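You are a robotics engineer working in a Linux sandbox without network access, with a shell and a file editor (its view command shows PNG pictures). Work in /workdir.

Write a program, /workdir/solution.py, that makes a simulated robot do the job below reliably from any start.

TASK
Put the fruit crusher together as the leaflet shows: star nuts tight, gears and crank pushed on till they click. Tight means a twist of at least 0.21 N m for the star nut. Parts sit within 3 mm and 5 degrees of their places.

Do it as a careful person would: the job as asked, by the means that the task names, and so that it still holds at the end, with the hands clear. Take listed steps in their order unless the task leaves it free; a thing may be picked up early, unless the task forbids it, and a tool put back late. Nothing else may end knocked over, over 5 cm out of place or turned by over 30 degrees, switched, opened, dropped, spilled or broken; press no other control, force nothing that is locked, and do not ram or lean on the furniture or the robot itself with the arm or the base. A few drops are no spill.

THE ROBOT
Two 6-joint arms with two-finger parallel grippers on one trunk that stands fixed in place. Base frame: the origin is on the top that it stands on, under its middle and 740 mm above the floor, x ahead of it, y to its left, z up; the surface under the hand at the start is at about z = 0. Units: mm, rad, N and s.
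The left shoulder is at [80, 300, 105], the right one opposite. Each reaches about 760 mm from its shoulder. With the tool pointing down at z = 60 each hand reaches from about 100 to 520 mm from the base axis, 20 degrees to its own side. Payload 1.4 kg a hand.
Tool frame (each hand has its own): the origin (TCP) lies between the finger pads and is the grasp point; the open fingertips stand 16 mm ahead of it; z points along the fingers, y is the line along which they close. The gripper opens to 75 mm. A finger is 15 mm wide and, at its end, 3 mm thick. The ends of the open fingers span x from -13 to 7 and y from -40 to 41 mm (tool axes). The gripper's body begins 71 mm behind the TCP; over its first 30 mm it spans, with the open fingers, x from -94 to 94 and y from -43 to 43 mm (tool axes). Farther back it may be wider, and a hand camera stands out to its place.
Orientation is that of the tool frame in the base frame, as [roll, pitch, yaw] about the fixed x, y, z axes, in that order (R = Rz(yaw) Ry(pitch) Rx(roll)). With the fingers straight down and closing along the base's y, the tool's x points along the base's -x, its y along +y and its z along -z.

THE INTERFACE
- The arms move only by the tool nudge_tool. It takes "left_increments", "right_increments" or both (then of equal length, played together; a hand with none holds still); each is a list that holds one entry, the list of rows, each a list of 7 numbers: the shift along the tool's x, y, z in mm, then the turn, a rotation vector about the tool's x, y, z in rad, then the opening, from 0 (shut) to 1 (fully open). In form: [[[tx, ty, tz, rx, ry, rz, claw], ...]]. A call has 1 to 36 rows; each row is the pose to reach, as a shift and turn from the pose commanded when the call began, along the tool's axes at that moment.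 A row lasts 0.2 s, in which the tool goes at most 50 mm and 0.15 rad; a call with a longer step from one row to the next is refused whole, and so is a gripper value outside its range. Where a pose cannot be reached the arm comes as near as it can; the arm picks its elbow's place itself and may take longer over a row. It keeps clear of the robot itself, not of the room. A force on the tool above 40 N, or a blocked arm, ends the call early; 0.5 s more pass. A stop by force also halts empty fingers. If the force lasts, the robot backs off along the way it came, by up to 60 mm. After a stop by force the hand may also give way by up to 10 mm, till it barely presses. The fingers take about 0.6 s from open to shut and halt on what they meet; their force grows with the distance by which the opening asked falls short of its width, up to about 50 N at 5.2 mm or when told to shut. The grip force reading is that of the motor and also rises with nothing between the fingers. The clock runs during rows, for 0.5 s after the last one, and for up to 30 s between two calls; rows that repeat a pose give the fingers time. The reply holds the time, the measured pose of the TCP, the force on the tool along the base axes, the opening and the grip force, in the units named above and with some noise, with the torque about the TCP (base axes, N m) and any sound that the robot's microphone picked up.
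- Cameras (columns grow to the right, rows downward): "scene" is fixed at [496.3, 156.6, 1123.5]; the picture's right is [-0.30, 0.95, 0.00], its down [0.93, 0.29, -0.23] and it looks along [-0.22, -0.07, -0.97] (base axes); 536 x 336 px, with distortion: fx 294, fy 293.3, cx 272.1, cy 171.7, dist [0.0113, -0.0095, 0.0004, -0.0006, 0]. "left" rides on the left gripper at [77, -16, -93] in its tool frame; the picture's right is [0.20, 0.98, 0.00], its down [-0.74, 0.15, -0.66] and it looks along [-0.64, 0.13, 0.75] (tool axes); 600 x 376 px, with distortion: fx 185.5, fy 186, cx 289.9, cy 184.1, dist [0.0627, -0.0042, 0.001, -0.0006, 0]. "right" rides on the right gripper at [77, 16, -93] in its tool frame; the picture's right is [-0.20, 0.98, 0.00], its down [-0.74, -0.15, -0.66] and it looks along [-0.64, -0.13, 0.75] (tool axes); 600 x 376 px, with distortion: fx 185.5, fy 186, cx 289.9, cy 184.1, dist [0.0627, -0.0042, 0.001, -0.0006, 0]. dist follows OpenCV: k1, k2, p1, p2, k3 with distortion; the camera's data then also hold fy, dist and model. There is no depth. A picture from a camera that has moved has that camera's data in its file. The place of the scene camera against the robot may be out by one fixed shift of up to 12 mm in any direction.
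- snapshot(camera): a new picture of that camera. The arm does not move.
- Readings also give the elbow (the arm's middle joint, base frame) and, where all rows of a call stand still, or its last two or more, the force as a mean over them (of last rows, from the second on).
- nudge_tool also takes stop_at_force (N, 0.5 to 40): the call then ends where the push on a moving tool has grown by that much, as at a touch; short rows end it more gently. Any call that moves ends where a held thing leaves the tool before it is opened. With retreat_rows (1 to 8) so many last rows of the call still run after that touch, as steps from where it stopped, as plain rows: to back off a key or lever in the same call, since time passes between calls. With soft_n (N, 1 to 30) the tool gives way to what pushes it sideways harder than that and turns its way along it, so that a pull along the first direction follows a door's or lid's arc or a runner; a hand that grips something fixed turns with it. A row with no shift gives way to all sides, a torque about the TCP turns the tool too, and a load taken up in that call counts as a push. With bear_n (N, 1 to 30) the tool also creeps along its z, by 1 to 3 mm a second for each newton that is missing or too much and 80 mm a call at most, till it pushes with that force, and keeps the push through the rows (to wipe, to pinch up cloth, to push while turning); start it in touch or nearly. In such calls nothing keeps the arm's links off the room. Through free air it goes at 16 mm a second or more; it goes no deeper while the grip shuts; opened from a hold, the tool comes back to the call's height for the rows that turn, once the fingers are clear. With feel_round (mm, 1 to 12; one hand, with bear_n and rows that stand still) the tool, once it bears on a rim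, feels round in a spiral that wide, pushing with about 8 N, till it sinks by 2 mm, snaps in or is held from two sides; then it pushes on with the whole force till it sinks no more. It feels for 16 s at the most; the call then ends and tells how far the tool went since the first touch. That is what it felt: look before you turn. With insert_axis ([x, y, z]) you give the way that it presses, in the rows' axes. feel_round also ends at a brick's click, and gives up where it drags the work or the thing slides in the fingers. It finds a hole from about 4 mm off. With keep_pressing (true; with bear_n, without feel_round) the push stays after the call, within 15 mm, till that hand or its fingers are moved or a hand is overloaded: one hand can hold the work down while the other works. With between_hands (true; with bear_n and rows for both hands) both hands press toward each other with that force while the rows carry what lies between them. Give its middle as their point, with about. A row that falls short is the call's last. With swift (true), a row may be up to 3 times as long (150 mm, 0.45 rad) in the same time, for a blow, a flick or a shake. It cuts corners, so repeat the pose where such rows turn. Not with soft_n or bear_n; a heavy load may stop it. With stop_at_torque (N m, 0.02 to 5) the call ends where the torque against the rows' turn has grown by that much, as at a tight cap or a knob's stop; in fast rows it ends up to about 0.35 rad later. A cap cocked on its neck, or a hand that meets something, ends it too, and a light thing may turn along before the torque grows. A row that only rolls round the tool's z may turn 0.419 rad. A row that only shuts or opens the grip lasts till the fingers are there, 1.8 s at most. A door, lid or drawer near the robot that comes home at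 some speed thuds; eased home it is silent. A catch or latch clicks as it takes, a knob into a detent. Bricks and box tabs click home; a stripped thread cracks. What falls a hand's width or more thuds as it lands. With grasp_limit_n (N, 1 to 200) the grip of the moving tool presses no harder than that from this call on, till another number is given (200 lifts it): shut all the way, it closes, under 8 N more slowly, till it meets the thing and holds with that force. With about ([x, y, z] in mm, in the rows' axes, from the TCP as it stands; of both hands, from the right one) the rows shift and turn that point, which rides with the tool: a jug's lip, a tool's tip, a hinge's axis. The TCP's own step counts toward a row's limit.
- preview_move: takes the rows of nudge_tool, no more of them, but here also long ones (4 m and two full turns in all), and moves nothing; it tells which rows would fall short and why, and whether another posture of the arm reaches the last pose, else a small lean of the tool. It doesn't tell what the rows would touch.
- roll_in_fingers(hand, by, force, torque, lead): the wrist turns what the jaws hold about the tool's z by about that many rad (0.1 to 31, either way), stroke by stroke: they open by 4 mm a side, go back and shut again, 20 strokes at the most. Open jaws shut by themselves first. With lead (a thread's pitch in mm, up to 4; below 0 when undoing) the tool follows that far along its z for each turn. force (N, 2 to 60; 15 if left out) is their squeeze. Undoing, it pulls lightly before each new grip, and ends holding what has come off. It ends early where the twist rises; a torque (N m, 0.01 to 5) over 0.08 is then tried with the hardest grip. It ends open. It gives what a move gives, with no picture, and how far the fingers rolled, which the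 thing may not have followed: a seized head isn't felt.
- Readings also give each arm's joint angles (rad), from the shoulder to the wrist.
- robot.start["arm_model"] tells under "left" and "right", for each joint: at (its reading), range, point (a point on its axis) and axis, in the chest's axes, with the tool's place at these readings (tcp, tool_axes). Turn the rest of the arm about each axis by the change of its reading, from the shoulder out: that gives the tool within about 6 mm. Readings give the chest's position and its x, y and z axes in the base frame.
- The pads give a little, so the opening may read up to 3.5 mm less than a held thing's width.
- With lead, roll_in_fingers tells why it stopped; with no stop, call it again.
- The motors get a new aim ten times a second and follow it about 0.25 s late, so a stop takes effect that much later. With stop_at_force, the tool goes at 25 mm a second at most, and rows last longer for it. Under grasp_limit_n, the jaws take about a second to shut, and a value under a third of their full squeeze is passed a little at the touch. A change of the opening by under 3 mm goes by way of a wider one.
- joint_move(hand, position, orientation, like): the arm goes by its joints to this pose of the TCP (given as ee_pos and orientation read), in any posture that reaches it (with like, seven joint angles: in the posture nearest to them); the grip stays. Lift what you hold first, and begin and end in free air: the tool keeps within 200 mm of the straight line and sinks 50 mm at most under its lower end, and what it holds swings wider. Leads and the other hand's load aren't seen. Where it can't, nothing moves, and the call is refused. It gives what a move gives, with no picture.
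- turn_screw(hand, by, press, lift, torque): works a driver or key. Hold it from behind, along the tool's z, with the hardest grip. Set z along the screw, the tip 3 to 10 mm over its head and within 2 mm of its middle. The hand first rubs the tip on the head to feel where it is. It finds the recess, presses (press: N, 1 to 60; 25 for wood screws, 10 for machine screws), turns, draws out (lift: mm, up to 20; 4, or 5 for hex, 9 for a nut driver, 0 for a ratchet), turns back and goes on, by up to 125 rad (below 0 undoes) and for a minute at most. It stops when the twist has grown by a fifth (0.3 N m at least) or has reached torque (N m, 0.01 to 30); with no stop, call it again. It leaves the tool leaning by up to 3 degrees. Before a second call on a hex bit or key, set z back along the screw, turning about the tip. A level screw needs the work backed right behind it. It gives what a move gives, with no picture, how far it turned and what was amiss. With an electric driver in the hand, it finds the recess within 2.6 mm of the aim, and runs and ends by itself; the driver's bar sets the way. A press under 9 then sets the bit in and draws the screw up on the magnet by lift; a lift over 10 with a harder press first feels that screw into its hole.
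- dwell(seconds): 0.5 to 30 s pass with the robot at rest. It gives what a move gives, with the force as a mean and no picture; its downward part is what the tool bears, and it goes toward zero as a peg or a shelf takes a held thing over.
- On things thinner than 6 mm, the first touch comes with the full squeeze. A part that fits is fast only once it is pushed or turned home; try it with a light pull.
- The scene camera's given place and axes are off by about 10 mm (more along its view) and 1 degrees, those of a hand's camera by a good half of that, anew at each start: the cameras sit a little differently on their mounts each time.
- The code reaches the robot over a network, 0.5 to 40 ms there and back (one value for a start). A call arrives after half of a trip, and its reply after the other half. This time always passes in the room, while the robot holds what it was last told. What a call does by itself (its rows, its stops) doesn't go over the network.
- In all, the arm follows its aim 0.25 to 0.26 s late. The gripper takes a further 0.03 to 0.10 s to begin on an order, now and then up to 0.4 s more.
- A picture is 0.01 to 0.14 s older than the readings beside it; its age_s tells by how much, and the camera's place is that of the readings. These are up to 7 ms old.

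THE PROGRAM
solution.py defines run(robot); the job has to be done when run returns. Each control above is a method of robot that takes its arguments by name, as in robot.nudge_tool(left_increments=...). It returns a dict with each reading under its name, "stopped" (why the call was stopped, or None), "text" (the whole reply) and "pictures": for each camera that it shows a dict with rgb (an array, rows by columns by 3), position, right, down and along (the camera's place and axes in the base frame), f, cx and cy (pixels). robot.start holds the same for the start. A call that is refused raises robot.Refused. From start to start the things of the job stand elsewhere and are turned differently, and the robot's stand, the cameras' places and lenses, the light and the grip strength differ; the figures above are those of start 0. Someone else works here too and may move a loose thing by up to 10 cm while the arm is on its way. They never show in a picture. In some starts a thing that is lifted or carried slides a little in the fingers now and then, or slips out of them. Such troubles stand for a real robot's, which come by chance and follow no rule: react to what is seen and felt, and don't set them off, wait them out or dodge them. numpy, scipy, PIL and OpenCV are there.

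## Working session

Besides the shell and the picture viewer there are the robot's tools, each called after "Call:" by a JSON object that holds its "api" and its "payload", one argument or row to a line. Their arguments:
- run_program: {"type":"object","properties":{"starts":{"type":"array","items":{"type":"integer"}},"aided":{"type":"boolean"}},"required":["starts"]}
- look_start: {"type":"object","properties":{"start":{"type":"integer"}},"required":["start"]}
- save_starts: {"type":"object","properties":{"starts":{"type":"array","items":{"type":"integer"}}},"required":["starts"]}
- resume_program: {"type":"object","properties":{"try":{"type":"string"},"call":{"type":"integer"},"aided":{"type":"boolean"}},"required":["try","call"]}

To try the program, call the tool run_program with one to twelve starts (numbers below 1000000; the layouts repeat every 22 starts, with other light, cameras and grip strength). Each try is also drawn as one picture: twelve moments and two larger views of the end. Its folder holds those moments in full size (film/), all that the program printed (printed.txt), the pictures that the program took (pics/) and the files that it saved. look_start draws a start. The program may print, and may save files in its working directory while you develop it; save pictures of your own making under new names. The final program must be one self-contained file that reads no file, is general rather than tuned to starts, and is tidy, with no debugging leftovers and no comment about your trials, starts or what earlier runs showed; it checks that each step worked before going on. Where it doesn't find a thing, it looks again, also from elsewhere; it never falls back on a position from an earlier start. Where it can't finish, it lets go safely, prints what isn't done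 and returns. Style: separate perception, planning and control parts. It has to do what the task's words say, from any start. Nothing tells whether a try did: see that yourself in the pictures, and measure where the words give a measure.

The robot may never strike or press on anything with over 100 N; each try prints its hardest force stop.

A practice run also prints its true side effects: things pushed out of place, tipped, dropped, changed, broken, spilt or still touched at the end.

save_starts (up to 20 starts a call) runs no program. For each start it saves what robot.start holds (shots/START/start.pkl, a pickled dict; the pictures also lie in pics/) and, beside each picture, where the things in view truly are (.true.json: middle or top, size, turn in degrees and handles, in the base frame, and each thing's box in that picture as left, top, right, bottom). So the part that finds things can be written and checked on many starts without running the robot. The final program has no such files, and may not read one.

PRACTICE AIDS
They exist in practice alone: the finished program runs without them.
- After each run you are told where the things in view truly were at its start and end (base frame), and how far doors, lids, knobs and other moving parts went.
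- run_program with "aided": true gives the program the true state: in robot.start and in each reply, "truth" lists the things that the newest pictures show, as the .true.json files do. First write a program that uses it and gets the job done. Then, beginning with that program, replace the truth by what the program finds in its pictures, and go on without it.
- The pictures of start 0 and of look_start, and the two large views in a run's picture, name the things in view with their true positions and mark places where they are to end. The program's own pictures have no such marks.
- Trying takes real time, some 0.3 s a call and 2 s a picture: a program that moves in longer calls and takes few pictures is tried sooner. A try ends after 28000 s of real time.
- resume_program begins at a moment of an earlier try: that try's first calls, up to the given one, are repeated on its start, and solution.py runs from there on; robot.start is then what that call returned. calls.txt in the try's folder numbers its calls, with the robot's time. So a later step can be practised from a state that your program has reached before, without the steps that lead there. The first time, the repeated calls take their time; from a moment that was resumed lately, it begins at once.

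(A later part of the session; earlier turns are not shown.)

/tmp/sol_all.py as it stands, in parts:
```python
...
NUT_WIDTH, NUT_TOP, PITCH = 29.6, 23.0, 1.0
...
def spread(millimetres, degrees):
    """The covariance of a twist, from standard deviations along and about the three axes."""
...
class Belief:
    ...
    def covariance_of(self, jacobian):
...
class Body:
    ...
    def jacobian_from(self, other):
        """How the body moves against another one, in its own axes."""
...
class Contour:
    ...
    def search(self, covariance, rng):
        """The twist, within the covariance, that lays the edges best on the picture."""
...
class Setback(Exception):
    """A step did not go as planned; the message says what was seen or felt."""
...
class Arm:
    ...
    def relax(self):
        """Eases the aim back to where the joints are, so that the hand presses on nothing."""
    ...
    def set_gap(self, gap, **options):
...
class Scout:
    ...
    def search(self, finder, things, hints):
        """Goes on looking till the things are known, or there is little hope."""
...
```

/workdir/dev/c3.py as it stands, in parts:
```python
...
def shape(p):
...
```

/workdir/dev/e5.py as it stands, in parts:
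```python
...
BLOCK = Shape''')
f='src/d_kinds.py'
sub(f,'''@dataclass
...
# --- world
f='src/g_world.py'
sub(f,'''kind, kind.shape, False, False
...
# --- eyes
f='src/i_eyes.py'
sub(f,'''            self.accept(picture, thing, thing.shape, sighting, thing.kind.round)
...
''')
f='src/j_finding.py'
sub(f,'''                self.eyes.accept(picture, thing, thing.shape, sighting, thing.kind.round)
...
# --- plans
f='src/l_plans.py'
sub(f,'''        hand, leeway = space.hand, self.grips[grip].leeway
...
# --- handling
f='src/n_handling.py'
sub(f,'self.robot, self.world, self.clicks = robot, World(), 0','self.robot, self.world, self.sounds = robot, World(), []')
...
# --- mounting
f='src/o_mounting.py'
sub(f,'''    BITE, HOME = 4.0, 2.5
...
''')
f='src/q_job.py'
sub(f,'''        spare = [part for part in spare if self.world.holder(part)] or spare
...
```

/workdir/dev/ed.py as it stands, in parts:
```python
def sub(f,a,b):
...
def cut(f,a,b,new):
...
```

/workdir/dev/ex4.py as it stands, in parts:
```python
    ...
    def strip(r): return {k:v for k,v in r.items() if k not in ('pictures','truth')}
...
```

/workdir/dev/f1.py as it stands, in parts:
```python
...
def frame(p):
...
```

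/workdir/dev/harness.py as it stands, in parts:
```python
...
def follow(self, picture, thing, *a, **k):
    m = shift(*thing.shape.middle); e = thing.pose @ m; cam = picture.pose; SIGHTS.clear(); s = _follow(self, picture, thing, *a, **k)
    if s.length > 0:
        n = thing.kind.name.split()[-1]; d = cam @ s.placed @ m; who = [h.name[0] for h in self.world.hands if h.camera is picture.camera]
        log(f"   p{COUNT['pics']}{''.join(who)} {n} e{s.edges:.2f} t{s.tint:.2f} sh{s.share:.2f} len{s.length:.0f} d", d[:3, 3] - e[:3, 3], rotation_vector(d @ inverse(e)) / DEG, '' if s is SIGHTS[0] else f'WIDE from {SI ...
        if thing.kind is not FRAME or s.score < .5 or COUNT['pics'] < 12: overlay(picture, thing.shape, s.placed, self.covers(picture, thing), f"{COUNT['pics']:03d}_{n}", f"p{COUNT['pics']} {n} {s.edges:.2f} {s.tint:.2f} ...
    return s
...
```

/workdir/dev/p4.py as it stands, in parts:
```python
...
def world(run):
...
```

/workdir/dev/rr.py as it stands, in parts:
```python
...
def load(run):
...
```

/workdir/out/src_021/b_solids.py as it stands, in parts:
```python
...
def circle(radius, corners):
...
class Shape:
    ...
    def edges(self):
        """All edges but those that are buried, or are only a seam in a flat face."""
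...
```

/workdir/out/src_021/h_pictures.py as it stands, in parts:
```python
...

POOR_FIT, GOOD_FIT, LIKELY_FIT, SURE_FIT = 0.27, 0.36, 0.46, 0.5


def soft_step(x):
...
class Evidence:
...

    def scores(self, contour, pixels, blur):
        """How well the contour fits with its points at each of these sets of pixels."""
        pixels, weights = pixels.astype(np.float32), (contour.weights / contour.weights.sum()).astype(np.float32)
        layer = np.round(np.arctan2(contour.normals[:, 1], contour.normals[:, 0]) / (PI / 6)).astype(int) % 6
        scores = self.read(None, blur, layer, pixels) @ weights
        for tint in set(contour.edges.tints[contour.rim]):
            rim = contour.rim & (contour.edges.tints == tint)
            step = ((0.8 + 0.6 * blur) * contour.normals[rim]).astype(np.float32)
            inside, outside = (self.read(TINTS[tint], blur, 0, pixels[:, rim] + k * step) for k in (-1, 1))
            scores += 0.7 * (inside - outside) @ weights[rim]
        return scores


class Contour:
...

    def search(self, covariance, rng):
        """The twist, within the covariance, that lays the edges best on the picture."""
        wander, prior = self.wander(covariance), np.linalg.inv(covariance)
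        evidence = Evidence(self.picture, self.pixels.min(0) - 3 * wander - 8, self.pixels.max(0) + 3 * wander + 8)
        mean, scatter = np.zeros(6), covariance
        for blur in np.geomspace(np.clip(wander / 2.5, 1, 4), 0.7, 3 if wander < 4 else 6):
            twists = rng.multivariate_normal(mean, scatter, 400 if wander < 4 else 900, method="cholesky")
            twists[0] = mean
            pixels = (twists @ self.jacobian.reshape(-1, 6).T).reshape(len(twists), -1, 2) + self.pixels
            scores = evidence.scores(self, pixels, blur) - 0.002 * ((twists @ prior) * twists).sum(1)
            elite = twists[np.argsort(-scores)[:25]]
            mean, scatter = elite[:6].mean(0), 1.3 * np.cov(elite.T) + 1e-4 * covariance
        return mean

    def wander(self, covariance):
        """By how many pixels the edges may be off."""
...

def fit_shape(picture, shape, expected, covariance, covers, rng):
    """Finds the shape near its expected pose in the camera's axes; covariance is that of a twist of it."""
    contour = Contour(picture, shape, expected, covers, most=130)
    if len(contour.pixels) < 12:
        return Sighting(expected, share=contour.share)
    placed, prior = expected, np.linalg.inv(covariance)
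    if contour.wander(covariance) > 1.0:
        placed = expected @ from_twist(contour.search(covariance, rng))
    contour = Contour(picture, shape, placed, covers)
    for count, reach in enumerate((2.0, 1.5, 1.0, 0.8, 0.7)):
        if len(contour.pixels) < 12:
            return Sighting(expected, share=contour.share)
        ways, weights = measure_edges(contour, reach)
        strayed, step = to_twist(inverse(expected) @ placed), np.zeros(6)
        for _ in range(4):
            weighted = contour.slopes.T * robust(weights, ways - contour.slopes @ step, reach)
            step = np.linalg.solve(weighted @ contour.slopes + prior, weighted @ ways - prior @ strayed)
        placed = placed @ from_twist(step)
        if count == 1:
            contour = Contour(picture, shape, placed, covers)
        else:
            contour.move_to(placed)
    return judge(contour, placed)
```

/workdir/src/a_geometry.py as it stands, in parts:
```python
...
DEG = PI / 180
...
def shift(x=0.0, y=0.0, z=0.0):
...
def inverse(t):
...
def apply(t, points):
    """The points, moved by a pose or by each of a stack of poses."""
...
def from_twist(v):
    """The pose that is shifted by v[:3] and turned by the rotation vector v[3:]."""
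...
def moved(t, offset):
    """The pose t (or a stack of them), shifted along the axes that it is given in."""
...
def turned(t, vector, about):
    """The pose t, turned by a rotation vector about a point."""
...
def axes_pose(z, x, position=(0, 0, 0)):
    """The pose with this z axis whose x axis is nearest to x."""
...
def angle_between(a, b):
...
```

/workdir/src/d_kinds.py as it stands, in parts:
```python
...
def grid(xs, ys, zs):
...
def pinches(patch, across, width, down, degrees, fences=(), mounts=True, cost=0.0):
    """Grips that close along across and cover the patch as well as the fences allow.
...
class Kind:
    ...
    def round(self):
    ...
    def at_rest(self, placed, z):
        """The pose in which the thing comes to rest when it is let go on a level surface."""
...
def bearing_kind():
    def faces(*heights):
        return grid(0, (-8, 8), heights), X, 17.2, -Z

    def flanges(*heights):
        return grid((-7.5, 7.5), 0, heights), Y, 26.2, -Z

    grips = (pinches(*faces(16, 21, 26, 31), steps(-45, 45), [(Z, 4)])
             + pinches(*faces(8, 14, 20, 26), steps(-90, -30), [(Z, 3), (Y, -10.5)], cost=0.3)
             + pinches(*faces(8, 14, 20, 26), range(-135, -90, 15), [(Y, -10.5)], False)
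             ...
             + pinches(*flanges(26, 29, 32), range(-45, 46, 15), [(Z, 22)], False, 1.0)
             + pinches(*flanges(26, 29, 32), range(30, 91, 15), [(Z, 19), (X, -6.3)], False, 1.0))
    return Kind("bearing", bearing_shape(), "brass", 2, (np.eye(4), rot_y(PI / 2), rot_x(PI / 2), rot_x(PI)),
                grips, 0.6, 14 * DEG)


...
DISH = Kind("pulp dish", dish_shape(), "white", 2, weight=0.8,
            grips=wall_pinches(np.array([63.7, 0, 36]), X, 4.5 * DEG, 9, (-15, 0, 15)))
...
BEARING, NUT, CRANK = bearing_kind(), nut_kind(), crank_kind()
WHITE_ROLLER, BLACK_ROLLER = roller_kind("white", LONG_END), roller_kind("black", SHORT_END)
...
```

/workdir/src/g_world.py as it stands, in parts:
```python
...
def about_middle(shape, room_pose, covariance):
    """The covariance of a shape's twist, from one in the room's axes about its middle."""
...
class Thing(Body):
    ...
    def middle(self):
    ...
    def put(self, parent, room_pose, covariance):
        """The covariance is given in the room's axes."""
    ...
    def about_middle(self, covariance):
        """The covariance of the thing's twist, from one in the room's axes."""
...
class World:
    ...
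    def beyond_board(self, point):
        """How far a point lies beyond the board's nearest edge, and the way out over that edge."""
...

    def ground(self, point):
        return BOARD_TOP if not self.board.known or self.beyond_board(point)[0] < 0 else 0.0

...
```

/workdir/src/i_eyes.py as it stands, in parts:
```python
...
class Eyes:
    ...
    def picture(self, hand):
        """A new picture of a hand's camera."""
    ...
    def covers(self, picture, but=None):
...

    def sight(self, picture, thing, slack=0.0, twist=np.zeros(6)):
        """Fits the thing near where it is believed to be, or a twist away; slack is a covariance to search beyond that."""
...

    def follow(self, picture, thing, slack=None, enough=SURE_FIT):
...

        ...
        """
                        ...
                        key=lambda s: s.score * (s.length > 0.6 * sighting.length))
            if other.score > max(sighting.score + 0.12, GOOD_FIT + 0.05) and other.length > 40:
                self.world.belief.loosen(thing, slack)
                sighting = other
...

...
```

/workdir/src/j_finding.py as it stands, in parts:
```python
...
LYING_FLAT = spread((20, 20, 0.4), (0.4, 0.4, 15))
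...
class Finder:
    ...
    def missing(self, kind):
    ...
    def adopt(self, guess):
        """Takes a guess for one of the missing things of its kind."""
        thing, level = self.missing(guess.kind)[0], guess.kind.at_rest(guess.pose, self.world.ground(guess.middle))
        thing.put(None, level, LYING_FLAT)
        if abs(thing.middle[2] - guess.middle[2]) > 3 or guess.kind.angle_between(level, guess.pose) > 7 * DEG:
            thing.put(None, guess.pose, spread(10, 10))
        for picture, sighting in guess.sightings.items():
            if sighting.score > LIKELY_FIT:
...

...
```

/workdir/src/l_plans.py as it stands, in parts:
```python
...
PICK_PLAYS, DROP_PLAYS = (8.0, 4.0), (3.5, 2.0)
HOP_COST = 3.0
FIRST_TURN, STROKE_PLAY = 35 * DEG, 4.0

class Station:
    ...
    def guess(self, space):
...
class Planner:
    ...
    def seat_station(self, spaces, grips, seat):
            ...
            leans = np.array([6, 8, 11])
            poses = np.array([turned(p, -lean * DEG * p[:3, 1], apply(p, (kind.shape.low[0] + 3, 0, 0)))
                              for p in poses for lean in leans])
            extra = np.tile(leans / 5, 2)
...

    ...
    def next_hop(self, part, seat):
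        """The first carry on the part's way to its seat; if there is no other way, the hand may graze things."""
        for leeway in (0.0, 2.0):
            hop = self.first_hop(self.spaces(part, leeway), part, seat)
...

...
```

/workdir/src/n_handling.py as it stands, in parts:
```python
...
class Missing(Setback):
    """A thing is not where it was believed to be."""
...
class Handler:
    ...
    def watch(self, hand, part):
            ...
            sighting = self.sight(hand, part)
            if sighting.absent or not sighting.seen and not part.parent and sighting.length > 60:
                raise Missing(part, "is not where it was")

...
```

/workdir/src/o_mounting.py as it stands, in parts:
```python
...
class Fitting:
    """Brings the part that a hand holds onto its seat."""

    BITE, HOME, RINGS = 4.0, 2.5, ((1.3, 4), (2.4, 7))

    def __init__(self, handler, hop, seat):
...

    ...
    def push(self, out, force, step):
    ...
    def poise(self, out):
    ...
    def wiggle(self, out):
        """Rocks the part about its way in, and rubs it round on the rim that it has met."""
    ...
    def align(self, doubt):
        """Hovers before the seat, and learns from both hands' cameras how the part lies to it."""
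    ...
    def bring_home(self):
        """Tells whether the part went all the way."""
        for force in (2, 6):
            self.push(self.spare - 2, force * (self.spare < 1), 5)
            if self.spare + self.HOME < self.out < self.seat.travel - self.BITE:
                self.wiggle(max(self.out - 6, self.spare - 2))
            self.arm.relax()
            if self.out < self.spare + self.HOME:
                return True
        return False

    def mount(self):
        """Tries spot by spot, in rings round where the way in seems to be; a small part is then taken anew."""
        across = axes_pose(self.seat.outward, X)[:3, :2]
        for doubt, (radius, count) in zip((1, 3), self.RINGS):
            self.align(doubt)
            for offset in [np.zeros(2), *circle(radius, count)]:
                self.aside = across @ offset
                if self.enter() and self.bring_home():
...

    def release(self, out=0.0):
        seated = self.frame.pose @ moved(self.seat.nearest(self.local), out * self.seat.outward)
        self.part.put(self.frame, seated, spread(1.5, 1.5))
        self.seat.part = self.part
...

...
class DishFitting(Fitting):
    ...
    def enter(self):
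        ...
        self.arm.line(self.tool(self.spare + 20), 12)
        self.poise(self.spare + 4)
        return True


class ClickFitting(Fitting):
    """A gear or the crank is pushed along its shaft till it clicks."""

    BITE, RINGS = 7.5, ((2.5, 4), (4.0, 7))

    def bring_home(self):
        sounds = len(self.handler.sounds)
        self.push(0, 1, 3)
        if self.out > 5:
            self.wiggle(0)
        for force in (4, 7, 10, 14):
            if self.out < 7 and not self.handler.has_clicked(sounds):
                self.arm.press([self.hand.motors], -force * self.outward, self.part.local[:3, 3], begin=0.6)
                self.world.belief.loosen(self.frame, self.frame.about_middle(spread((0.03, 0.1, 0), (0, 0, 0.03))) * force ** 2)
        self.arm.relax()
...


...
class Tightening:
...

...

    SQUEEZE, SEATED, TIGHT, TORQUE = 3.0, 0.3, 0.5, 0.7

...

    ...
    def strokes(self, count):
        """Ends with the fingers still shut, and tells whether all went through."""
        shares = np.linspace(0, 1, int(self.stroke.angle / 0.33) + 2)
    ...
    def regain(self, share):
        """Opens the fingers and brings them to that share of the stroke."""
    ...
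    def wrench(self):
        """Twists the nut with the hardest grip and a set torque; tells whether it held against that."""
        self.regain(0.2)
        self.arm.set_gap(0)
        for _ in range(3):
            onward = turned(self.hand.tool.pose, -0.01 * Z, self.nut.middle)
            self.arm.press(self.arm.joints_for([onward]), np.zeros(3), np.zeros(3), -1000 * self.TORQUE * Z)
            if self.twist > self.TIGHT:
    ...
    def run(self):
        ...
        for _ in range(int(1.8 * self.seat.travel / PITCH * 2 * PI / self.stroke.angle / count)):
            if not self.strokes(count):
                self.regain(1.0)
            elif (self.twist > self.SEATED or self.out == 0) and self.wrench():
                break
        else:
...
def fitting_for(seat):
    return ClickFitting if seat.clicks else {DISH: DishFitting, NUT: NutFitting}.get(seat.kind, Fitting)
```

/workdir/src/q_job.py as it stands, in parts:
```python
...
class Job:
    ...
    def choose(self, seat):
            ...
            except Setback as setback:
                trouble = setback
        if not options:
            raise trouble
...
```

```bash
cd /workdir; grep -ah "adopt" runs/022_start*/log.txt | awk '{$1="";print}' | python3 -c "
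import sys,re
for l in sys.stdin:
    m=re.search(r'\), (-?[\d.]+), (-?[\d.]+)\)$',l.strip())
    if m and float(m.group(2)) not in (0,90,180,14) : print(l.strip()[:170])
"; cat dev/mock.py | head -120
```

```text
adopt star nut [212.4 463.6 10.4] [-0. -0.1 1. ] 0.32 2 (array([-79., 451., 0.]), 122.0, 3)
adopt white gear [506.6 171.2 20.6] [-0.5 -0.1 0.9] 1.4 7 (array([212., 161., 7.]), -136.0, 31)
adopt black gear [503.6 142.2 20.8] [-0.5 -0.1 0.9] 0.68 4 (array([213., 184., 7.]), -157.0, 30)
adopt white gear [158.3 201.9 20.1] [0.5 0.1 0.9] 0.42 3 (array([-132., 243., 7.]), 96.0, 30)
adopt black gear [505.1 138.1 18.5] [-0.5 -0.1 0.9] 0.53 2 (array([215., 179., 7.]), -157.0, 28)
adopt white gear [507.7 239.3 20.5] [-0.5 -0.1 0.9] 0.83 3 (array([501., 232., 20.]), 155.0, 33)
adopt crank [112.8 475.4 9. ] [-0. 1. -0.] 0.5 3 (array([121., 478., 11.]), -112.0, 88)
adopt crank [111.2 477.8 14.2] [-0. 1. 0.1] 0.55 2 (array([-169., 370., -1.]), -109.0, 88)
adopt black gear [503.8 234.6 16.4] [-0.4 -0. 0.9] 0.98 3 (array([219., 273., 5.]), 37.0, 22)
adopt star nut [514.2 513.2 12. ] [-0.1 0.9 0.4] 0.51 2 (array([217., 404., 2.]), 24.0, 69)
adopt black gear [492.1 207.9 18.8] [-0.6 -0.1 0.8] 0.73 3 (array([211., 100., 8.]), -117.0, 34)
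adopt black gear [525.9 318.7 14.1] [-0.3 -0. 0.9] 0.72 2 (array([225., 307., 4.]), 102.0, 18)
adopt white gear [512.6 150.6 20.4] [-0.5 -0.1 0.9] 1.52 5 (array([212., 139., 8.]), -66.0, 32)
adopt crank [364.3 240.9 22.6] [-0. -1. 0.] 0.41 2 (array([ 69., 237., 11.]), -51.0, 88)
adopt black gear [143.3 427.4 16.7] [0.3 0. 1. ] 0.43 3 (array([-147., 322., 4.]), -36.0, 17)
adopt star nut [355.4 567.2 14.2] [-0. 1. -0.] 0.56 3 (array([ 63., 462., 3.]), 21.0, 94)
adopt black gear [515.5 209.1 15.7] [-0.3 -0. 0.9] 1.8 6 (array([225., 155., 4.]), 91.0, 18)
# crash test: perfect arms, perception bypassed.  python dev/mock.py 13
import sys,pickle,json,os,numpy as np
G={'__name__':'sol'};sys.modules['sol']=type(sys)('sol');G=sys.modules['sol'].__dict__
exec(compile(open('/workdir/solution.py').read(),'/workdir/solution.py','exec'),G);globals().update({k:v for k,v in G.items() if not k.startswith('__')})
WORLD=[None];_init=World.__init__
def init(s): _init(s);WORLD[0]=s
World.__init__=init
G['fit_shape']=lambda picture,shape,expected,*a,**k: Sighting(expected,np.diag([10,10,10,1e4,1e4,1e4.__float__()]),np.zeros(6),.8,.8,.8,200.)
G['overlay']=lambda *a:None
for v in G.values():
    if isinstance(v,Kind): v.weight=0
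class Mock:
    class Refused(Exception): pass
    def __init__(s,n):
        s.start=pickle.load(open(f'/workdir/shots/{n}/start.pkl','rb'));s.start['truth']=json.load(open(f'/workdir/shots/{n}/pics/000_scene.true.json'))['things']
        s.C={h:pose(Rotation.from_euler('xyz',s.start[h+'_orientation']).as_matrix(),s.start[h+'_ee_pos']) for h in SIDES};s.t=0;s.q={h:backward(SIDES[h],s.C[h]) for h in SIDES};s.gap={h:75. for h in SIDES};s.op={h:1. for h in SIDES}
    def sync(s,J):
        WORLD[0]=J.world
        for hand,arm in J.handler.arms.items(): h=hand.name;s.C[h]=forward(hand.side,arm.aim);s.q[h]=hand.motors.copy();s.gap[h]=hand.gap;s.op[h]=arm.opening
    def read(s):
        r={k:v for k,v in s.start.items() if k!='pictures'};r.update(stopped=None,text='clock',clock=s.t)
        for h in SIDES:
            r[h+'_ee_pos']=forward(SIDES[h],s.q[h])[:3,3].tolist();r[h+'_joint angles']=np.insert(s.q[h],2,0).tolist();r[h+'_finger_gap']=s.gap[h]
        return r
    def joint_move(s,hand,position,orientation): s.C[hand]=pose(Rotation.from_euler('xyz',orientation).as_matrix(),position);s.t+=1;return s.read()
    def dwell(s,seconds): s.t+=seconds;return s.read()
    def snapshot(s,camera): return {'pictures':{camera:s.start['pictures'][camera]},'text':'taken','stopped':None,'truth':s.start['truth']}
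    def nudge_tool(s,**kw):
        for h in SIDES:
            if h+'_increments' not in kw: continue
            rows=kw[h+'_increments'][0];assert len(rows)<=36;P=np.eye(4)
            for r in rows:
                D=from_twist(np.array(r[:6]));d,a=difference(P,D);k=3 if kw.get('swift') else 1;assert d<=50*k and a<=.15*k and 0<=r[6]<=1,'step';P=D
                q=backward(SIDES[h],s.C[h]@D);assert ((q>JOINT_LOW)&(q<JOINT_HIGH)).all(),('reach',q)
                s.q[h]=np.clip(s.q[h],q-OWN_DROOP-FRICTION_LAG,q-OWN_DROOP+FRICTION_LAG)
            s.C[h]=s.C[h]@P;s.t+=.2*len(rows)+.5
            if r[6]>0: s.gap[h]=75*r[6]+(2.2 if kw.get('swift') else 0)
            elif s.op[h]>0:
                hand=[x for x in WORLD[0].hands if x.name==h][0];T=hand.tool.pose
                c=[(difference(T,t.pose@S@g.tool),g.width) for t in WORLD[0].things if t.known and t.kind.grips and norm(t.middle-T[:3,3])<130 for S in t.kind.symmetries for g in t.kind.grips]
                s.gap[h]=max(min(c,key=lambda x:x[0][0]+50*x[0][1])[1]-.8,0) if c else 0
            s.op[h]=r[6]
        return s.read()
for c in (ClickFitting,NutFitting):
    def mk(f):
        def g(s):
            f(s)
            if isinstance(s,ClickFitting): s.push(0,0,3);s.handler.sounds.append('snap')
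            return True
        return g
    c.bring_home=mk(c.bring_home)
Tightening.twist=property(lambda s: .6 if s.out==0 else .1)
os.makedirs('/tmp/mock',exist_ok=True);os.chdir('/tmp/mock')
for n in sys.argv[1:]: G['run'](Mock(int(n)))
```

```bash
cd /workdir/dev; export OMP_NUM_THREADS=1 OPENBLAS_NUM_THREADS=1; cat al.py w2.py; python p6.py 16; python p6.py 3; grep -a '"bearing"' -A0 /dev/null; python - <<'E'
import json
for s in (16,3):
    T=json.load(open(f'/workdir/shots/{s}/pics/000_scene.true.json'))['things']
    for t in T:
        if t['name']=='bearing' and t['tilt']>0: print(s,t)
E
```

```text
# loads a sweep:  J,F,truth = album('019_start3')
from rp import *
exec(open('/workdir/dev/harness.py').read())
Thing.votes=0.0;Thing.newly_lost=False
class Rb:
    robot=None
def album(run):
    R=replies(run);shots=[r[2] for r in R[1:] if r[0]=='snapshot'];rb=Rb();rb.start=R[0][2]
    J,F=load_state(f'/workdir/runs/{run}/state_a.pkl',rb);truth=[]
    for p in F.album: p.image=Picture(shot(shots[p.number-1])[1],None).image
    for T in [p.truth for p in F.album[::-1]]+[rb.start['truth']]:
        for t in T:
            if t['name'] in KN and not any(u['name']==t['name'] and (t['name'] not in('bearing','star nut') or np.allclose(u['centre'],t['centre'],atol=5)) for u in truth): truth.append(t)
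    relate(J,truth)
    return J,F,truth
def relate(J,truth):
    rb=J.robot
    Fc=[t['centre'] for t in rb.start['truth'] if t['name']=='crusher frame'][0];fr=J.world.frame.pose
    if fr[0,0]<0: fr=fr@rot_z(PI)
    M=fr@inverse(shift(Fc[0],Fc[1],12))
    for t in truth: t['pose']=M@pose_from_truth(t);t['mid']=apply(M,t['centre']);t['kind']=KN[t['name']]
def verdict(g,truth):
    t=min(truth,key=lambda t:norm(t['mid']-g.middle)+30*(t['kind'] is not g.kind));d=g.middle-t['mid']
    if t['kind'] is not g.kind or norm(d)>9: return False,f"FALSE near {t['name']} {norm(d):.0f}",t
    a=g.kind.angle_between(g.pose,t['pose'])/DEG;flat=t['tilt']<3 or g.kind is CRANK and t['tilt']<20 or g.kind.round
    da=a if flat else abs(math.acos(np.clip(g.pose[2,2],-1,1))/DEG-t['tilt'])
    return (da<20 or g.kind is NUT and t['tilt']<3 and g.pose[2,2]>.97),f"d {d.round(1)} a {da:.0f} tilt {t['tilt']:.0f}",t
def say(g): return ' '.join(f"{p.number}:{s.edges*100:.0f}/{s.tint*100:.0f}"+(f"s{s.share*10:.0f}" if s.share<.9 else '') for p,s in g.sightings.items())
# crops of the pictures that show a point (base frame) in a run:  w2.py run x y z [first last]
import os
from rp import *
from mont import montage
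run=sys.argv[1];P=np.array([float(v) for v in sys.argv[2:5]]);a,b=(int(sys.argv[5]),int(sys.argv[6])) if len(sys.argv)>5 else (0,40)
R=replies(run);ims=[];n=0
for name,kw,r in R[1:]:
    if name!='snapshot': continue
    n+=1
    if not a<=n<=b: continue
    k,p=shot(r);d=P-np.array(p['position']);z=d@p['along']
    if z<20 or norm(d)>(420 if k!='scene' else 0): continue
    x,y=d@p['right']/z,d@p['down']/z;r2=x*x+y*y;f=1+.0627*r2-.0042*r2*r2;u,v=p['cx']+p['f']*x*f,p['cy']+p['f']*y*f
    if not(0<u<600 and 0<v<376): continue
    h=float(os.environ.get('H',60))*p['f']/z;sc=160/h;M=np.array([[sc,0,160-sc*u],[0,sc,160-sc*v]])
    im=cv2.warpAffine(((p['rgb']/255)**.7*255).astype(np.uint8)[:,:,::-1].copy(),M,(320,320),flags=cv2.INTER_CUBIC);cv2.putText(im,f'p{n}{k[0]} {norm(d):.0f}',(3,14),0,.5,(0,255,255),1);ims.append(im)
print(len(ims));montage(ims[:12],4)
16 [516.2 -79.    9.7] [[-0.18, -0.0, 0.98], [0.0, 1.0, 0.0], [-0.98, 0.0, -0.18]] board [326.  -29.9   6. ] (np.float64(25.005781045703998), array([1., 0., 0.])) rest 1
leeway 0 guess ok 12
checked ok 0
leeway 2 guess ok 12
checked ok 0
3 [147.6 -30.7   4. ] [[0.02, 0.92, -0.38], [-0.02, -0.38, -0.92], [-1.0, 0.03, 0.01]] board [334.1  63.7   6. ] (np.float64(20.041795455789753), array([-1.,  0., -0.])) rest 1
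leeway 0 guess ok 10
checked ok 0
leeway 2 guess ok 10
checked ok 0
16 {'name': 'bearing', 'centre': [519.0, -77.0, 9.0], 'size': [17.0, 26.0, 34.0], 'yaw': -61.0, 'tilt': 90, 'foot_top_z': [0.0, 17.0], 'box': [283, 210, 294, 221]}
3 {'name': 'bearing', 'centre': [147.0, -28.0, 9.0], 'size': [17.0, 26.0, 34.0], 'yaw': -105.0, 'tilt': 90, 'foot_top_z': [0.0, 17.0], 'box': [241, 134, 252, 145]}
```

```bash
cd /workdir/dev; export OMP_NUM_THREADS=1 OPENBLAS_NUM_THREADS=1; H=40 python w2.py 022_start16 519 -77 9 0 120; grep -a "view\|adopt" ../runs/022_start16/log.txt | cut -c1-260 | head -40
```

```text
32
  41.3 view [ 231.6 -420.   226. ] [ 0.6 -0.3 -0.8] cpu8  []
  49.3 view [205.7 305.1 202.6] [ 0.6 -0.6 -0.5] cpu9  []
  54.2 view [336.4 176.1 254.3] [ 0.   0.1 -1. ] cpu9  []
  62.5 view [390.4 354.1 240. ] [-0.1 -0.4 -0.9] cpu10  []
  69.5 view [ 318.9 -141.7  213.8] [-0.5 -0.7 -0.4] cpu11  []
  79.6 view [129.8 165.  235.7] [ 0.5 -0.3 -0.8] cpu12  []
  87.1 view [ 461.9 -330.8  248.2] [ 0.2 -0.4 -0.9] cpu13  []
  87.1 adopt black roller [290.9 149.7  31.6] [0. 1. 0.] 0.76 8 (array([  9., 190.,  20.]), 0.0, 90)
  87.1 adopt pulp dish [ 282.7 -222.4   29. ] [ 0. -0.  1.] 0.82 7 (array([   0., -180.,   18.]), 150.0, 0)
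  87.1 adopt hopper [ 322.6 -435.2   43.9] [0. 0. 1.] 0.49 3 (array([  38., -395.,   34.]), -82.0, 0)
  87.1 adopt white roller [207.3 159.9  30.3] [-0.1  1.  -0. ] 0.65 6 (array([-76., 199.,  20.]), 0.0, 90)
  87.1 adopt crank [282.8 321.8  37.7] [-0.2  0.   1. ] 0.85 4 (array([  0., 361.,  26.]), 73.0, 14)
  87.1 adopt black gear [503.8 234.6  16.4] [-0.4 -0.   0.9] 0.98 3 (array([219., 273.,   5.]), 37.0, 22)
  87.1 adopt star nut [368.4 209.2  23.5] [-0. -0.  1.] 0.6 5 (array([ 85., 248.,  12.]), 135.0, 0)
  87.1 adopt star nut [472.3  59.8  21.6] [-0. -0.  1.] 1.23 6 (array([187.,  99.,  12.]), 44.0, 0)
  87.1 adopt bearing [ 436.5 -107.2   28.9] [ 0. -0.  1.] 0.62 4 (array([152., -67.,  17.]), 45.0, 0)
  87.1 adopt bearing [ 473.7 -374.2   26.8] [0. 0. 1.] 0.53 2 (array([ 189., -335.,   17.]), -120.0, 0)
  87.1 adopt bearing [ 514.5 -207.6   15.4] [-0. -0.  1.] 0.53 2 (array([ 229., -167.,    5.]), -61.0, 0)
  87.1 adopt white gear [352.5 361.6  22.5] [0. 0. 1.] 0.7 3 (array([ 69., 399.,  10.]), 159.0, 0)
 121.0 view [ 440.4 -152.7  169.7] [ 0.8  0.1 -0.6] cpu61 ['bearing'] [('bearing', [514.0, -78.0, 10.0], np.float64(0.18))]
 121.0 adopt bearing [515.2 -78.1   9.7] [-1.   0.  -0.2] 0.29 3 (array([229., -37.,  -3.]), -61.0, 90)
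```

View /workdir/out/a.png

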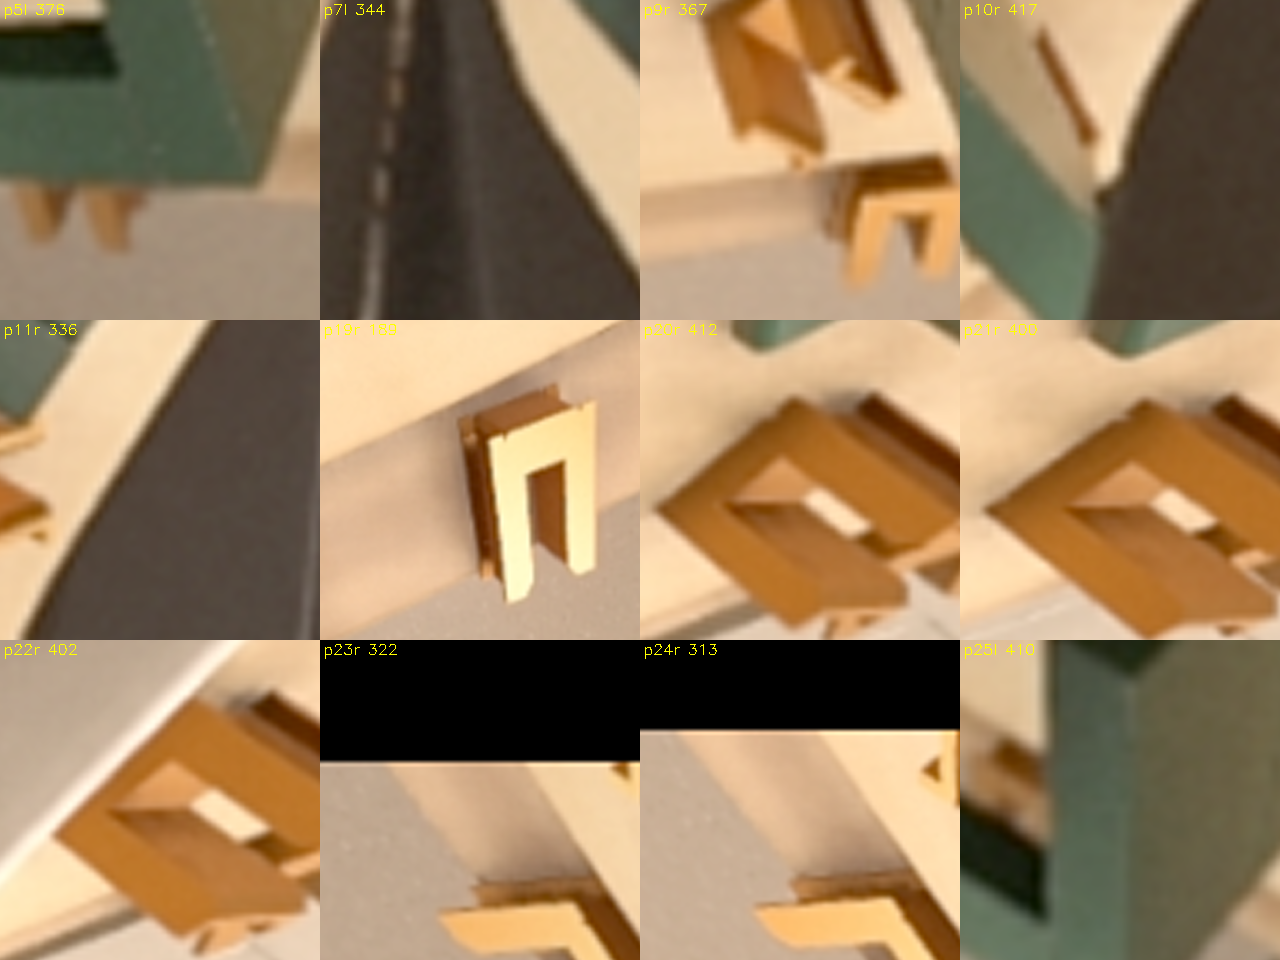

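```bash
cd /workdir/dev; grep -n "def circle" -A4 ../src/a_geometry.py; grep -n "def axes_pose" -A8 ../src/a_geometry.py; grep -n "def skin" -A12 ../src/b_solids.py; grep -ah "SETBACK" ../runs/022_start*/log.txt | sed 's/ persist.*//; s/^ *[0-9.]* //' | sed 's/[0-9]\+/N/g' | sort | uniq -c | sort -rn
python - <<'E'
from ed import *
# 2. level resting pose
sub('src/j_finding.py','''        """Takes a guess for one of the missing things of its kind."""
        thing, level = self.missing(guess.kind)[0], guess.kind.at_rest(guess.pose, self.world.ground(guess.middle))
        thing.put(None, level, LYING_FLAT)
        if abs(thing.middle[2] - guess.middle[2]) > 3 or guess.kind.angle_between(level, guess.pose) > 7 * DEG:
            thing.put(None, guess.pose, spread(10, 10))
''','''        """Takes a guess for one of the missing things of its kind; these lie level unless something props them."""
        thing, level = self.missing(guess.kind)[0], guess.kind.at_rest(guess.pose, self.world.ground(guess.middle))
        thing.put(None, level, LYING_FLAT)
        unlevel = max(abs(thing.middle[2] - guess.middle[2]) / 3, guess.kind.angle_between(level, guess.pose) / (7 * DEG))
        if unlevel > (1 if self.world.straddles_edge(guess) else 3):
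            thing.put(None, guess.pose, spread(10, 10))
''')
sub('src/g_world.py','''    def ground(self, point):''','''    def straddles_edge(self, thing):
        beyond = [self.beyond_board(corner)[0] for corner in apply(thing.pose, thing.shape.corners)]
        return min(beyond) < -1 and max(beyond) > 1

    def ground(self, point):''')
sub('src/q_job.py','''                trouble = setback
''','''                trouble = setback if part.parent else Missing(part, "cannot be taken as it seems to lie")
''')
sub('src/l_plans.py','for leeway in (0.0, 2.0):','for leeway in (0.0, 2.0, 4.0):')
sub('src/d_kinds.py','''             + pinches(*flanges(26, 29, 32), range(30, 91, 15), [(Z, 19), (X, -6.3)], False, 1.0))''',
'''             + pinches(*flanges(26, 29, 32), range(30, 91, 15), [(Z, 19), (X, -6.3)], False, 1.0)
             + pinches(grid(7.5, 0, (8, 14, 20, 26)), Y, 26.2, -Z, range(45, 136, 15), [(X, -1)], False, 3.0)
             + pinches(grid(0, (7, 11), (8, 14, 20, 26)), X, 17.2, -Z, range(-135, -44, 15), [(Y, -1)], False, 3.0))''')
# 4. watch, follow
sub('src/n_handling.py','''            if sighting.absent or not sighting.seen and not part.parent and sighting.length > 60:
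''','''            if sighting.absent or not sighting.seen and not part.parent and part.kind.small and sighting.length > 60:
''')
sub('src/h_pictures.py','''    def scores(self, contour, pixels, blur):''','''    def scores(self, contour, pixels, blur, tint_weight=TINT_WEIGHT):''')
sub('src/h_pictures.py','scores += 0.7 * (inside - outside)','scores += tint_weight * (inside - outside)')
sub('src/h_pictures.py','''SURE_FIT = 0.27, 0.36, 0.46, 0.5
''','''SURE_FIT = 0.27, 0.36, 0.46, 0.5
TINT_WEIGHT = 0.7
''')
sub('src/h_pictures.py','def search(self, covariance, rng):','def search(self, covariance, rng, tint_weight):')
sub('src/h_pictures.py','evidence.scores(self, pixels, blur) -','evidence.scores(self, pixels, blur, tint_weight) -')
sub('src/h_pictures.py','''def fit_shape(picture, shape, expected, covariance, covers, rng):
    """Finds the shape near its expected pose in the camera's axes; covariance is that of a twist of it."""
''','''def fit_shape(picture, shape, expected, covariance, covers, rng=None, tint_weight=TINT_WEIGHT):
    """Finds the shape near its expected pose in the camera's axes; covariance is that of a twist of it.

    With a source of chance it is first sought all over that covariance, else only drawn to the nearest edges.
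    """
''')
sub('src/h_pictures.py','''    if contour.wander(covariance) > 1.0:
        placed = expected @ from_twist(contour.search(covariance, rng))''','''    if rng and contour.wander(covariance) > 1.0:
        placed = expected @ from_twist(contour.search(covariance, rng, tint_weight))''')
cut('src/i_eyes.py','    def sight(self, picture, thing, slack=0.0','            if other.score > max(','''    def sight(self, picture, thing, slack=0.0, twist=np.zeros(6), seek=True, tint_weight=TINT_WEIGHT):
        """Fits the thing near where it is believed to be, or a twist away; slack is a covariance to search beyond that."""
        covariance = thing.belief.covariance_of(thing.jacobian_from(picture.camera))
        covariance = 1.5 * covariance + slack + thing.about_middle(spread(0.3, 0.2))
        return fit_shape(picture, thing.shape, inverse(picture.pose) @ thing.pose @ from_twist(twist), covariance,
                         self.covers(picture, thing), self.rng if seek else None, tint_weight)

    def follow(self, picture, thing, slack=None, enough=SURE_FIT):
        """Learns from the picture where the thing is, and returns the sighting.

        If it fits less than enough where it should be, it is sought as far around as the covariance slack;
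        since glare may hide a tint, that is tried by the edges alone too.
        """
        sought, nearest = (self.sight(picture, thing, seek=seek) for seek in (True, False))
        sighting = nearest if nearest.score > sought.score else sought
        if slack is not None and sighting.score < enough and sighting.length > 20:
            twists = self.rng.multivariate_normal(np.zeros(6), slack, 20) * np.linspace(0, 1.3, 20)[:, None]
            other = max((self.sight(picture, thing, slack / 4, twist, tint_weight=TINT_WEIGHT * (count % 3 != 1))
                         for count, twist in enumerate(twists)),
                        key=lambda s: s.score * (s.length > 0.6 * sighting.length))
''')
sub('dev/harness.py',"'' if s is SIGHTS[0] else f'WIDE from {SIGHTS[0].score:.2f}'","'' if s is SIGHTS[0] else f'near+{s.score - SIGHTS[0].score:.2f}' if s is SIGHTS[1] else f'WIDE from {SIGHTS[0].score:.2f}'")
# 3. fitting
sub('src/o_mounting.py','''    """Brings the part that a hand holds onto its seat."""

    BITE, HOME, RINGS = 4.0, 2.5, ((1.3, 4), (2.4, 7))
''','''    """Brings the part that a hand holds onto its seat; SEARCH holds the offsets that it tries in each round."""

    BITE, SEARCH = 4.0, (circle(1.3, 4), circle(2.4, 7))
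''')
sub('src/o_mounting.py','''        for force in (2, 6):
            self.push(self.spare - 2, force * (self.spare < 1), 5)
            if self.spare + self.HOME < self.out < self.seat.travel - self.BITE:
                self.wiggle(max(self.out - 6, self.spare - 2))
            self.arm.relax()
            if self.out < self.spare + self.HOME:
                return True
        return False

    def mount(self):
        """Tries spot by spot, in rings round where the way in seems to be; a small part is then taken anew."""
        across = axes_pose(self.seat.outward, X)[:3, :2]
        for doubt, (radius, count) in zip((1, 3), self.RINGS):
            self.align(doubt)
            for offset in [np.zeros(2), *circle(radius, count)]:
''','''        for force, near_enough in ((2, 2.5), (6, 6.0)):
            self.push(self.spare - 2, force * (self.spare < 1), 5)
            if self.spare + 2.5 < self.out < self.seat.travel - self.BITE:
                self.wiggle(max(self.out - 6, self.spare - 2))
            self.arm.relax()
            if self.out < self.spare + near_enough:
                return True
        return False

    def mount(self):
        """Tries spot by spot round where the way in seems to be; if none will do, a small part is taken anew."""
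        across = axes_pose(self.seat.outward, X)[:3, :2]
        for doubt, offsets in zip((1, 3), self.SEARCH):
            self.align(doubt)
            for offset in [np.zeros(2), *offsets]:
''')
sub('src/o_mounting.py','BITE, RINGS = 7.5, ((2.5, 4), (4.0, 7))','BITE, SEARCH = 7.5, (circle(2.5, 4), circle(4.0, 7))')
sub('src/o_mounting.py','''        self.poise(self.spare + 4)
        return True

''','''        self.poise(self.spare + 4)
        return True

    def bring_home(self):
        self.push(self.spare - 1, 0, 5)
        self.arm.relax()
        return self.out < self.spare + 10

    def release(self):
        super().release(slack=spread((2, 2, 0.3), (0.3, 0.3, 2)))


class RollerFitting(Fitting):
    """The forks guide a roller from the sides, but it has little play along its shaft."""

    SEARCH = grid(0, (1.6, -1.6, 3.2, -3.2), 0)[:, :2], grid((0, 2, -2), (2.2, -2.2), 0)[:, :2]

''')
sub('src/o_mounting.py','''    def release(self, out=0.0):
        seated = self.frame.pose @ moved(self.seat.nearest(self.local), out * self.seat.outward)
        self.part.put(self.frame, seated, spread(1.5, 1.5))''','''    def release(self, out=0.0, slack=spread(1.5, 1.5)):
        seated = self.frame.pose @ moved(self.seat.nearest(self.local), out * self.seat.outward)
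        self.part.put(self.frame, seated, slack)''')
sub('src/o_mounting.py','''    return ClickFitting if seat.clicks else {DISH: DishFitting, NUT: NutFitting}.get(seat.kind, Fitting)''',
'''    special = {DISH: DishFitting, WHITE_ROLLER: RollerFitting, BLACK_ROLLER: RollerFitting, NUT: NutFitting}
    return ClickFitting if seat.clicks else special.get(seat.kind, Fitting)''')
sub('src/l_plans.py','''            poses = np.array([turned(p, -lean * DEG * p[:3, 1], apply(p, (kind.shape.low[0] + 3, 0, 0)))
                              for p in poses for lean in leans])''','''            poses = np.array([turned(p, -lean * DEG * p[:3, 1], apply(p, (kind.shape.low[0] + 3, 0, 0)))
                              for p in poses @ shift(x=DISH_SLIDE) for lean in leans])''')
sub('src/l_plans.py','''HOP_COST = 3.0
''','''HOP_COST, DISH_SLIDE = 3.0, 1.0
''')
# 5. tightening
sub('src/o_mounting.py','3.0, 0.3, 0.5, 0.7','3.0, 0.2, 0.5, 0.7')
sub('src/o_mounting.py','''        """Ends with the fingers still shut, and tells whether all went through."""''','''        """Ends with the fingers still shut, and tells whether the nut went along with them."""''')
sub('src/o_mounting.py','''            return False
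        if not NUT_WIDTH - self.SQUEEZE + 0.7 < self.hand.gap < NUT_WIDTH + 2:
            raise Setback(f"the fingers closed to {self.hand.gap:.0f} mm on the star nut")
''','''            return False
        if not NUT_WIDTH - self.SQUEEZE + 0.7 < self.hand.gap < NUT_WIDTH + 2:
            return False
''')
sub('src/o_mounting.py','''        self.arm.set_gap(0)
        for _ in range(3):''','''        self.arm.set_gap(0)
        if not NUT_WIDTH - 7 < self.hand.gap < NUT_WIDTH + 2:
            raise Setback(f"the fingers closed to {self.hand.gap:.0f} mm on the star nut")
        for _ in range(3):''')
sub('src/o_mounting.py','''            if not self.strokes(count):
                self.regain(1.0)
            elif (self.twist > self.SEATED or self.out == 0) and self.wrench():
                break''','''            if (not self.strokes(count) or self.twist > self.SEATED or self.out == 0) and self.wrench():
                break''')
E
python nuts.py 022 | head -60
```

```text
131:def axes_pose(z, x, position=(0, 0, 0)):
132-    """The pose with this z axis whose x axis is nearest to x."""
133-    z = unit(z)
134-    x = unit(np.asarray(x, float) - z * np.dot(x, z))
135-    return pose(np.column_stack([x, np.cross(z, x), z]), position)
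136-
137-
138-def heading(angle):
139-    return np.array([math.cos(angle), math.sin(angle), 0.0])
27:    def skin(self, spacing):
28-        """Points all over the surface, no farther apart than spacing."""
29-        def patch(p, q, r, s):
30-            u = np.linspace(0, 1, int(max(norm(q - p), norm(s - r)) / spacing) + 2)[:, None, None]
31-            v = np.linspace(0, 1, int(max(norm(r - p), norm(s - q)) / spacing) + 2)[:, None]
32-            return ((p + u * (q - p)) * (1 - v) + (r + u * (s - r)) * v).reshape(-1, 3)
33-
34-        a, b = self.first, self.second
35-        sides = [patch(a[i - 1], a[i], b[i - 1], b[i]) for i in range(len(a))]
36-        caps = [patch(c[i], c[i + 1], c[-1 - i], c[-2 - i]) for c in (a, b) for i in range((len(a) - 1) // 2)]
37-        return np.vstack(sides + caps)
38-
39-
--
152:    def skin(self, spacing):
153-        """Points all over the outside, about that far apart."""
154-        points = np.vstack([self.corners] + [s.skin(spacing) for s in self.solids])
155-        points = points[self.outside_by(points) > -0.1]
156-        return points[np.unique(np.floor(points / (0.7 * spacing)), axis=0, return_index=True)[1]]
157-
158-    def hides(self, eye, points, margin):
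159-        """Which points lie behind the shape, grown by margin, as seen from the eye."""
160-        rays = points - eye
161-        along = np.clip(rays @ (self.middle - eye) / (rays * rays).sum(1), 0, 1)
162-        near = np.linalg.norm(eye + along[:, None] * rays - self.middle, axis=1) < self.radius + 2 * abs(margin)
163-        if near.any():
164-            columns, hit = rays[near].T.astype(np.float32), False
      8 !! SETBACK no way to take the bearing to its seat advance:N > advance:N > choose:N > choose:N > choose:N > next_hop:N Setback no way to take the bearing to its seat
      5 !! SETBACK the white roller is not where it was advance:N > advance:N > take:N > take:N > reach:N > watch:N Missing the white roller is not where it was
      3 !! SETBACK the left hand does not get round the bearing advance:N > advance:N > take:N > take:N > reach:N Setback the left hand does not get round the bearing
      3 !! SETBACK the fingers closed to N mm on the star nut advance:N > advance:N > run:N > g:N > strokes:N Setback the fingers closed to N mm on the star nut
      3 !! SETBACK no way to take the pulp dish to its seat advance:N > advance:N > choose:N > choose:N > choose:N > next_hop:N Setback no way to take the pulp dish to its seat
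      2 !! SETBACK the black gear is not where it was advance:N > advance:N > take:N > take:N > reach:N > watch:N Missing the black gear is not where it was
      2 !! SETBACK the bearing lies N mm and N degrees from where it did advance:N > advance:N > run:N > carry:N > check_steady:N Setback the bearing lies N mm and N degrees from where it did
      1 !! SETBACK the white roller does not sit right advance:N > advance:N > verify:N Setback the white roller does not sit right
      1 !! SETBACK the pulp dish does not sit right advance:N > advance:N > verify:N Setback the pulp dish does not sit right
      1 !! SETBACK the left hand does not get in line with the bearing advance:N > advance:N > take:N > take:N > reach:N Setback the left hand does not get in line with the bearing
      1 !! SETBACK the crank lies N mm and N degrees from where it did advance:N > advance:N > set_down:N > carry:N > check_steady:N Setback the crank lies N mm and N degrees from where it did
      1 !! SETBACK the crank has left the fingers advance:N > advance:N > take:N > take:N > watch:N Missing the crank has left the fingers
      1 !! SETBACK the black gear left a gap of N mm between the fingers advance:N > advance:N > take:N > take:N Missing the black gear left a gap of N mm between the fingers
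      1 !! SETBACK the bearing lies N mm and N degrees from where it did advance:N > advance:N > take:N > take:N > reach:N > check_steady:N Setback the bearing lies N mm and N degrees from where it did
      1 !! SETBACK the bearing does not go on advance:N > advance:N > run:N > mount:N Setback the bearing does not go on
start0 75 28.7 early max 0.10 | 2.1:10 1.7:5 1.3:5 0.9:8 0.5:5 0.0:9 0.0:32 W
start0 40 28.5 early max 0.15 | 3.4:9 3.1:11 2.7:6 2.4:12 2.1:9 1.7:6 1.4:32 W
start1 80 28.9 early max 0.13 | 1.7:9 1.2:2 0.8:13 0.3:6 0.0:9 0.0:25 0.0:34 W
start1 65 28.1 early max 0.27 | L 0.8:1x-14 0.4:30 L 0.4:-15x-10 L 0.0:34 W
start11 110 28.3 early max 0.16 | 2.3:5 1.7:30x4 L 1.7:-11x16 L 1.7:-18x14 1.1:34x4 W
start11 70 28.5 early max 0.12 | 2.6:6 2.2:6 1.8:12 1.4:6 1.0:14 0.6:9 0.2:47 W
start13 85 28.7 early max 0.09 | 1.0:8 0.5:6 0.0:2 0.0:5 0.0:22 0.0:20 0.0:19 W
start13 80 28.4 early max 0.14 | 3.6:8 3.2:9 2.8:9 2.3:8 1.9:9 1.4:7 1.0:46 W
start14 115 28.6 early max 0.13 | 2.9:5 2.3:14 1.6:9 1.0:32 W 0.4:30 0.0:31 W
start14 85 28.6 early max 0.37 | W 0.0:22 0.0:25x-4 0.0:23 L 0.0:-10x-16 0.0:24x-4 W
start18 115 28.3 early max 0.14 | 4.0:14 3.4:12 2.7:4 2.1:9 1.5:9 0.8:14 0.2:50x-6 W
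start18 95 28.5 early max 0.14 | L 0.0:-5x-6 L 0.0:-8x-15 L 0.0:-13x-17 0.0:71 W
start5 70 28.8 early max 0.17 | 3.4:9 3.0:10 2.6:8 2.2:15 1.8:6 1.5:10 1.1:42x-4 W
start5 30 28.0 early max 0.18 | 4.0:5 3.7:4 3.5:7 3.2:12 3.0:9 2.7:11 2.5:32x-6 W
start6 100 28.6 early max 0.18 | 4.1:9 3.6:7 3.0:10 2.5:13 1.9:11 1.4:30x5 0.8:31 W
start6 95 28.6 early max 0.14 | 2.9:7 2.4:9 1.9:6 1.4:6 0.8:1 0.3:5 0.0:33 W
start9 70 28.7 early max 0.14 | 0.9:8 0.5:4 0.1:-2 0.0:2 0.0:6 0.0:20 0.0:25 W
start9 80 28.7 early max 0.12 | 0.7:32 W 0.3:29 0.0:40 W 0.0:23x-4 0.0:54 W
```

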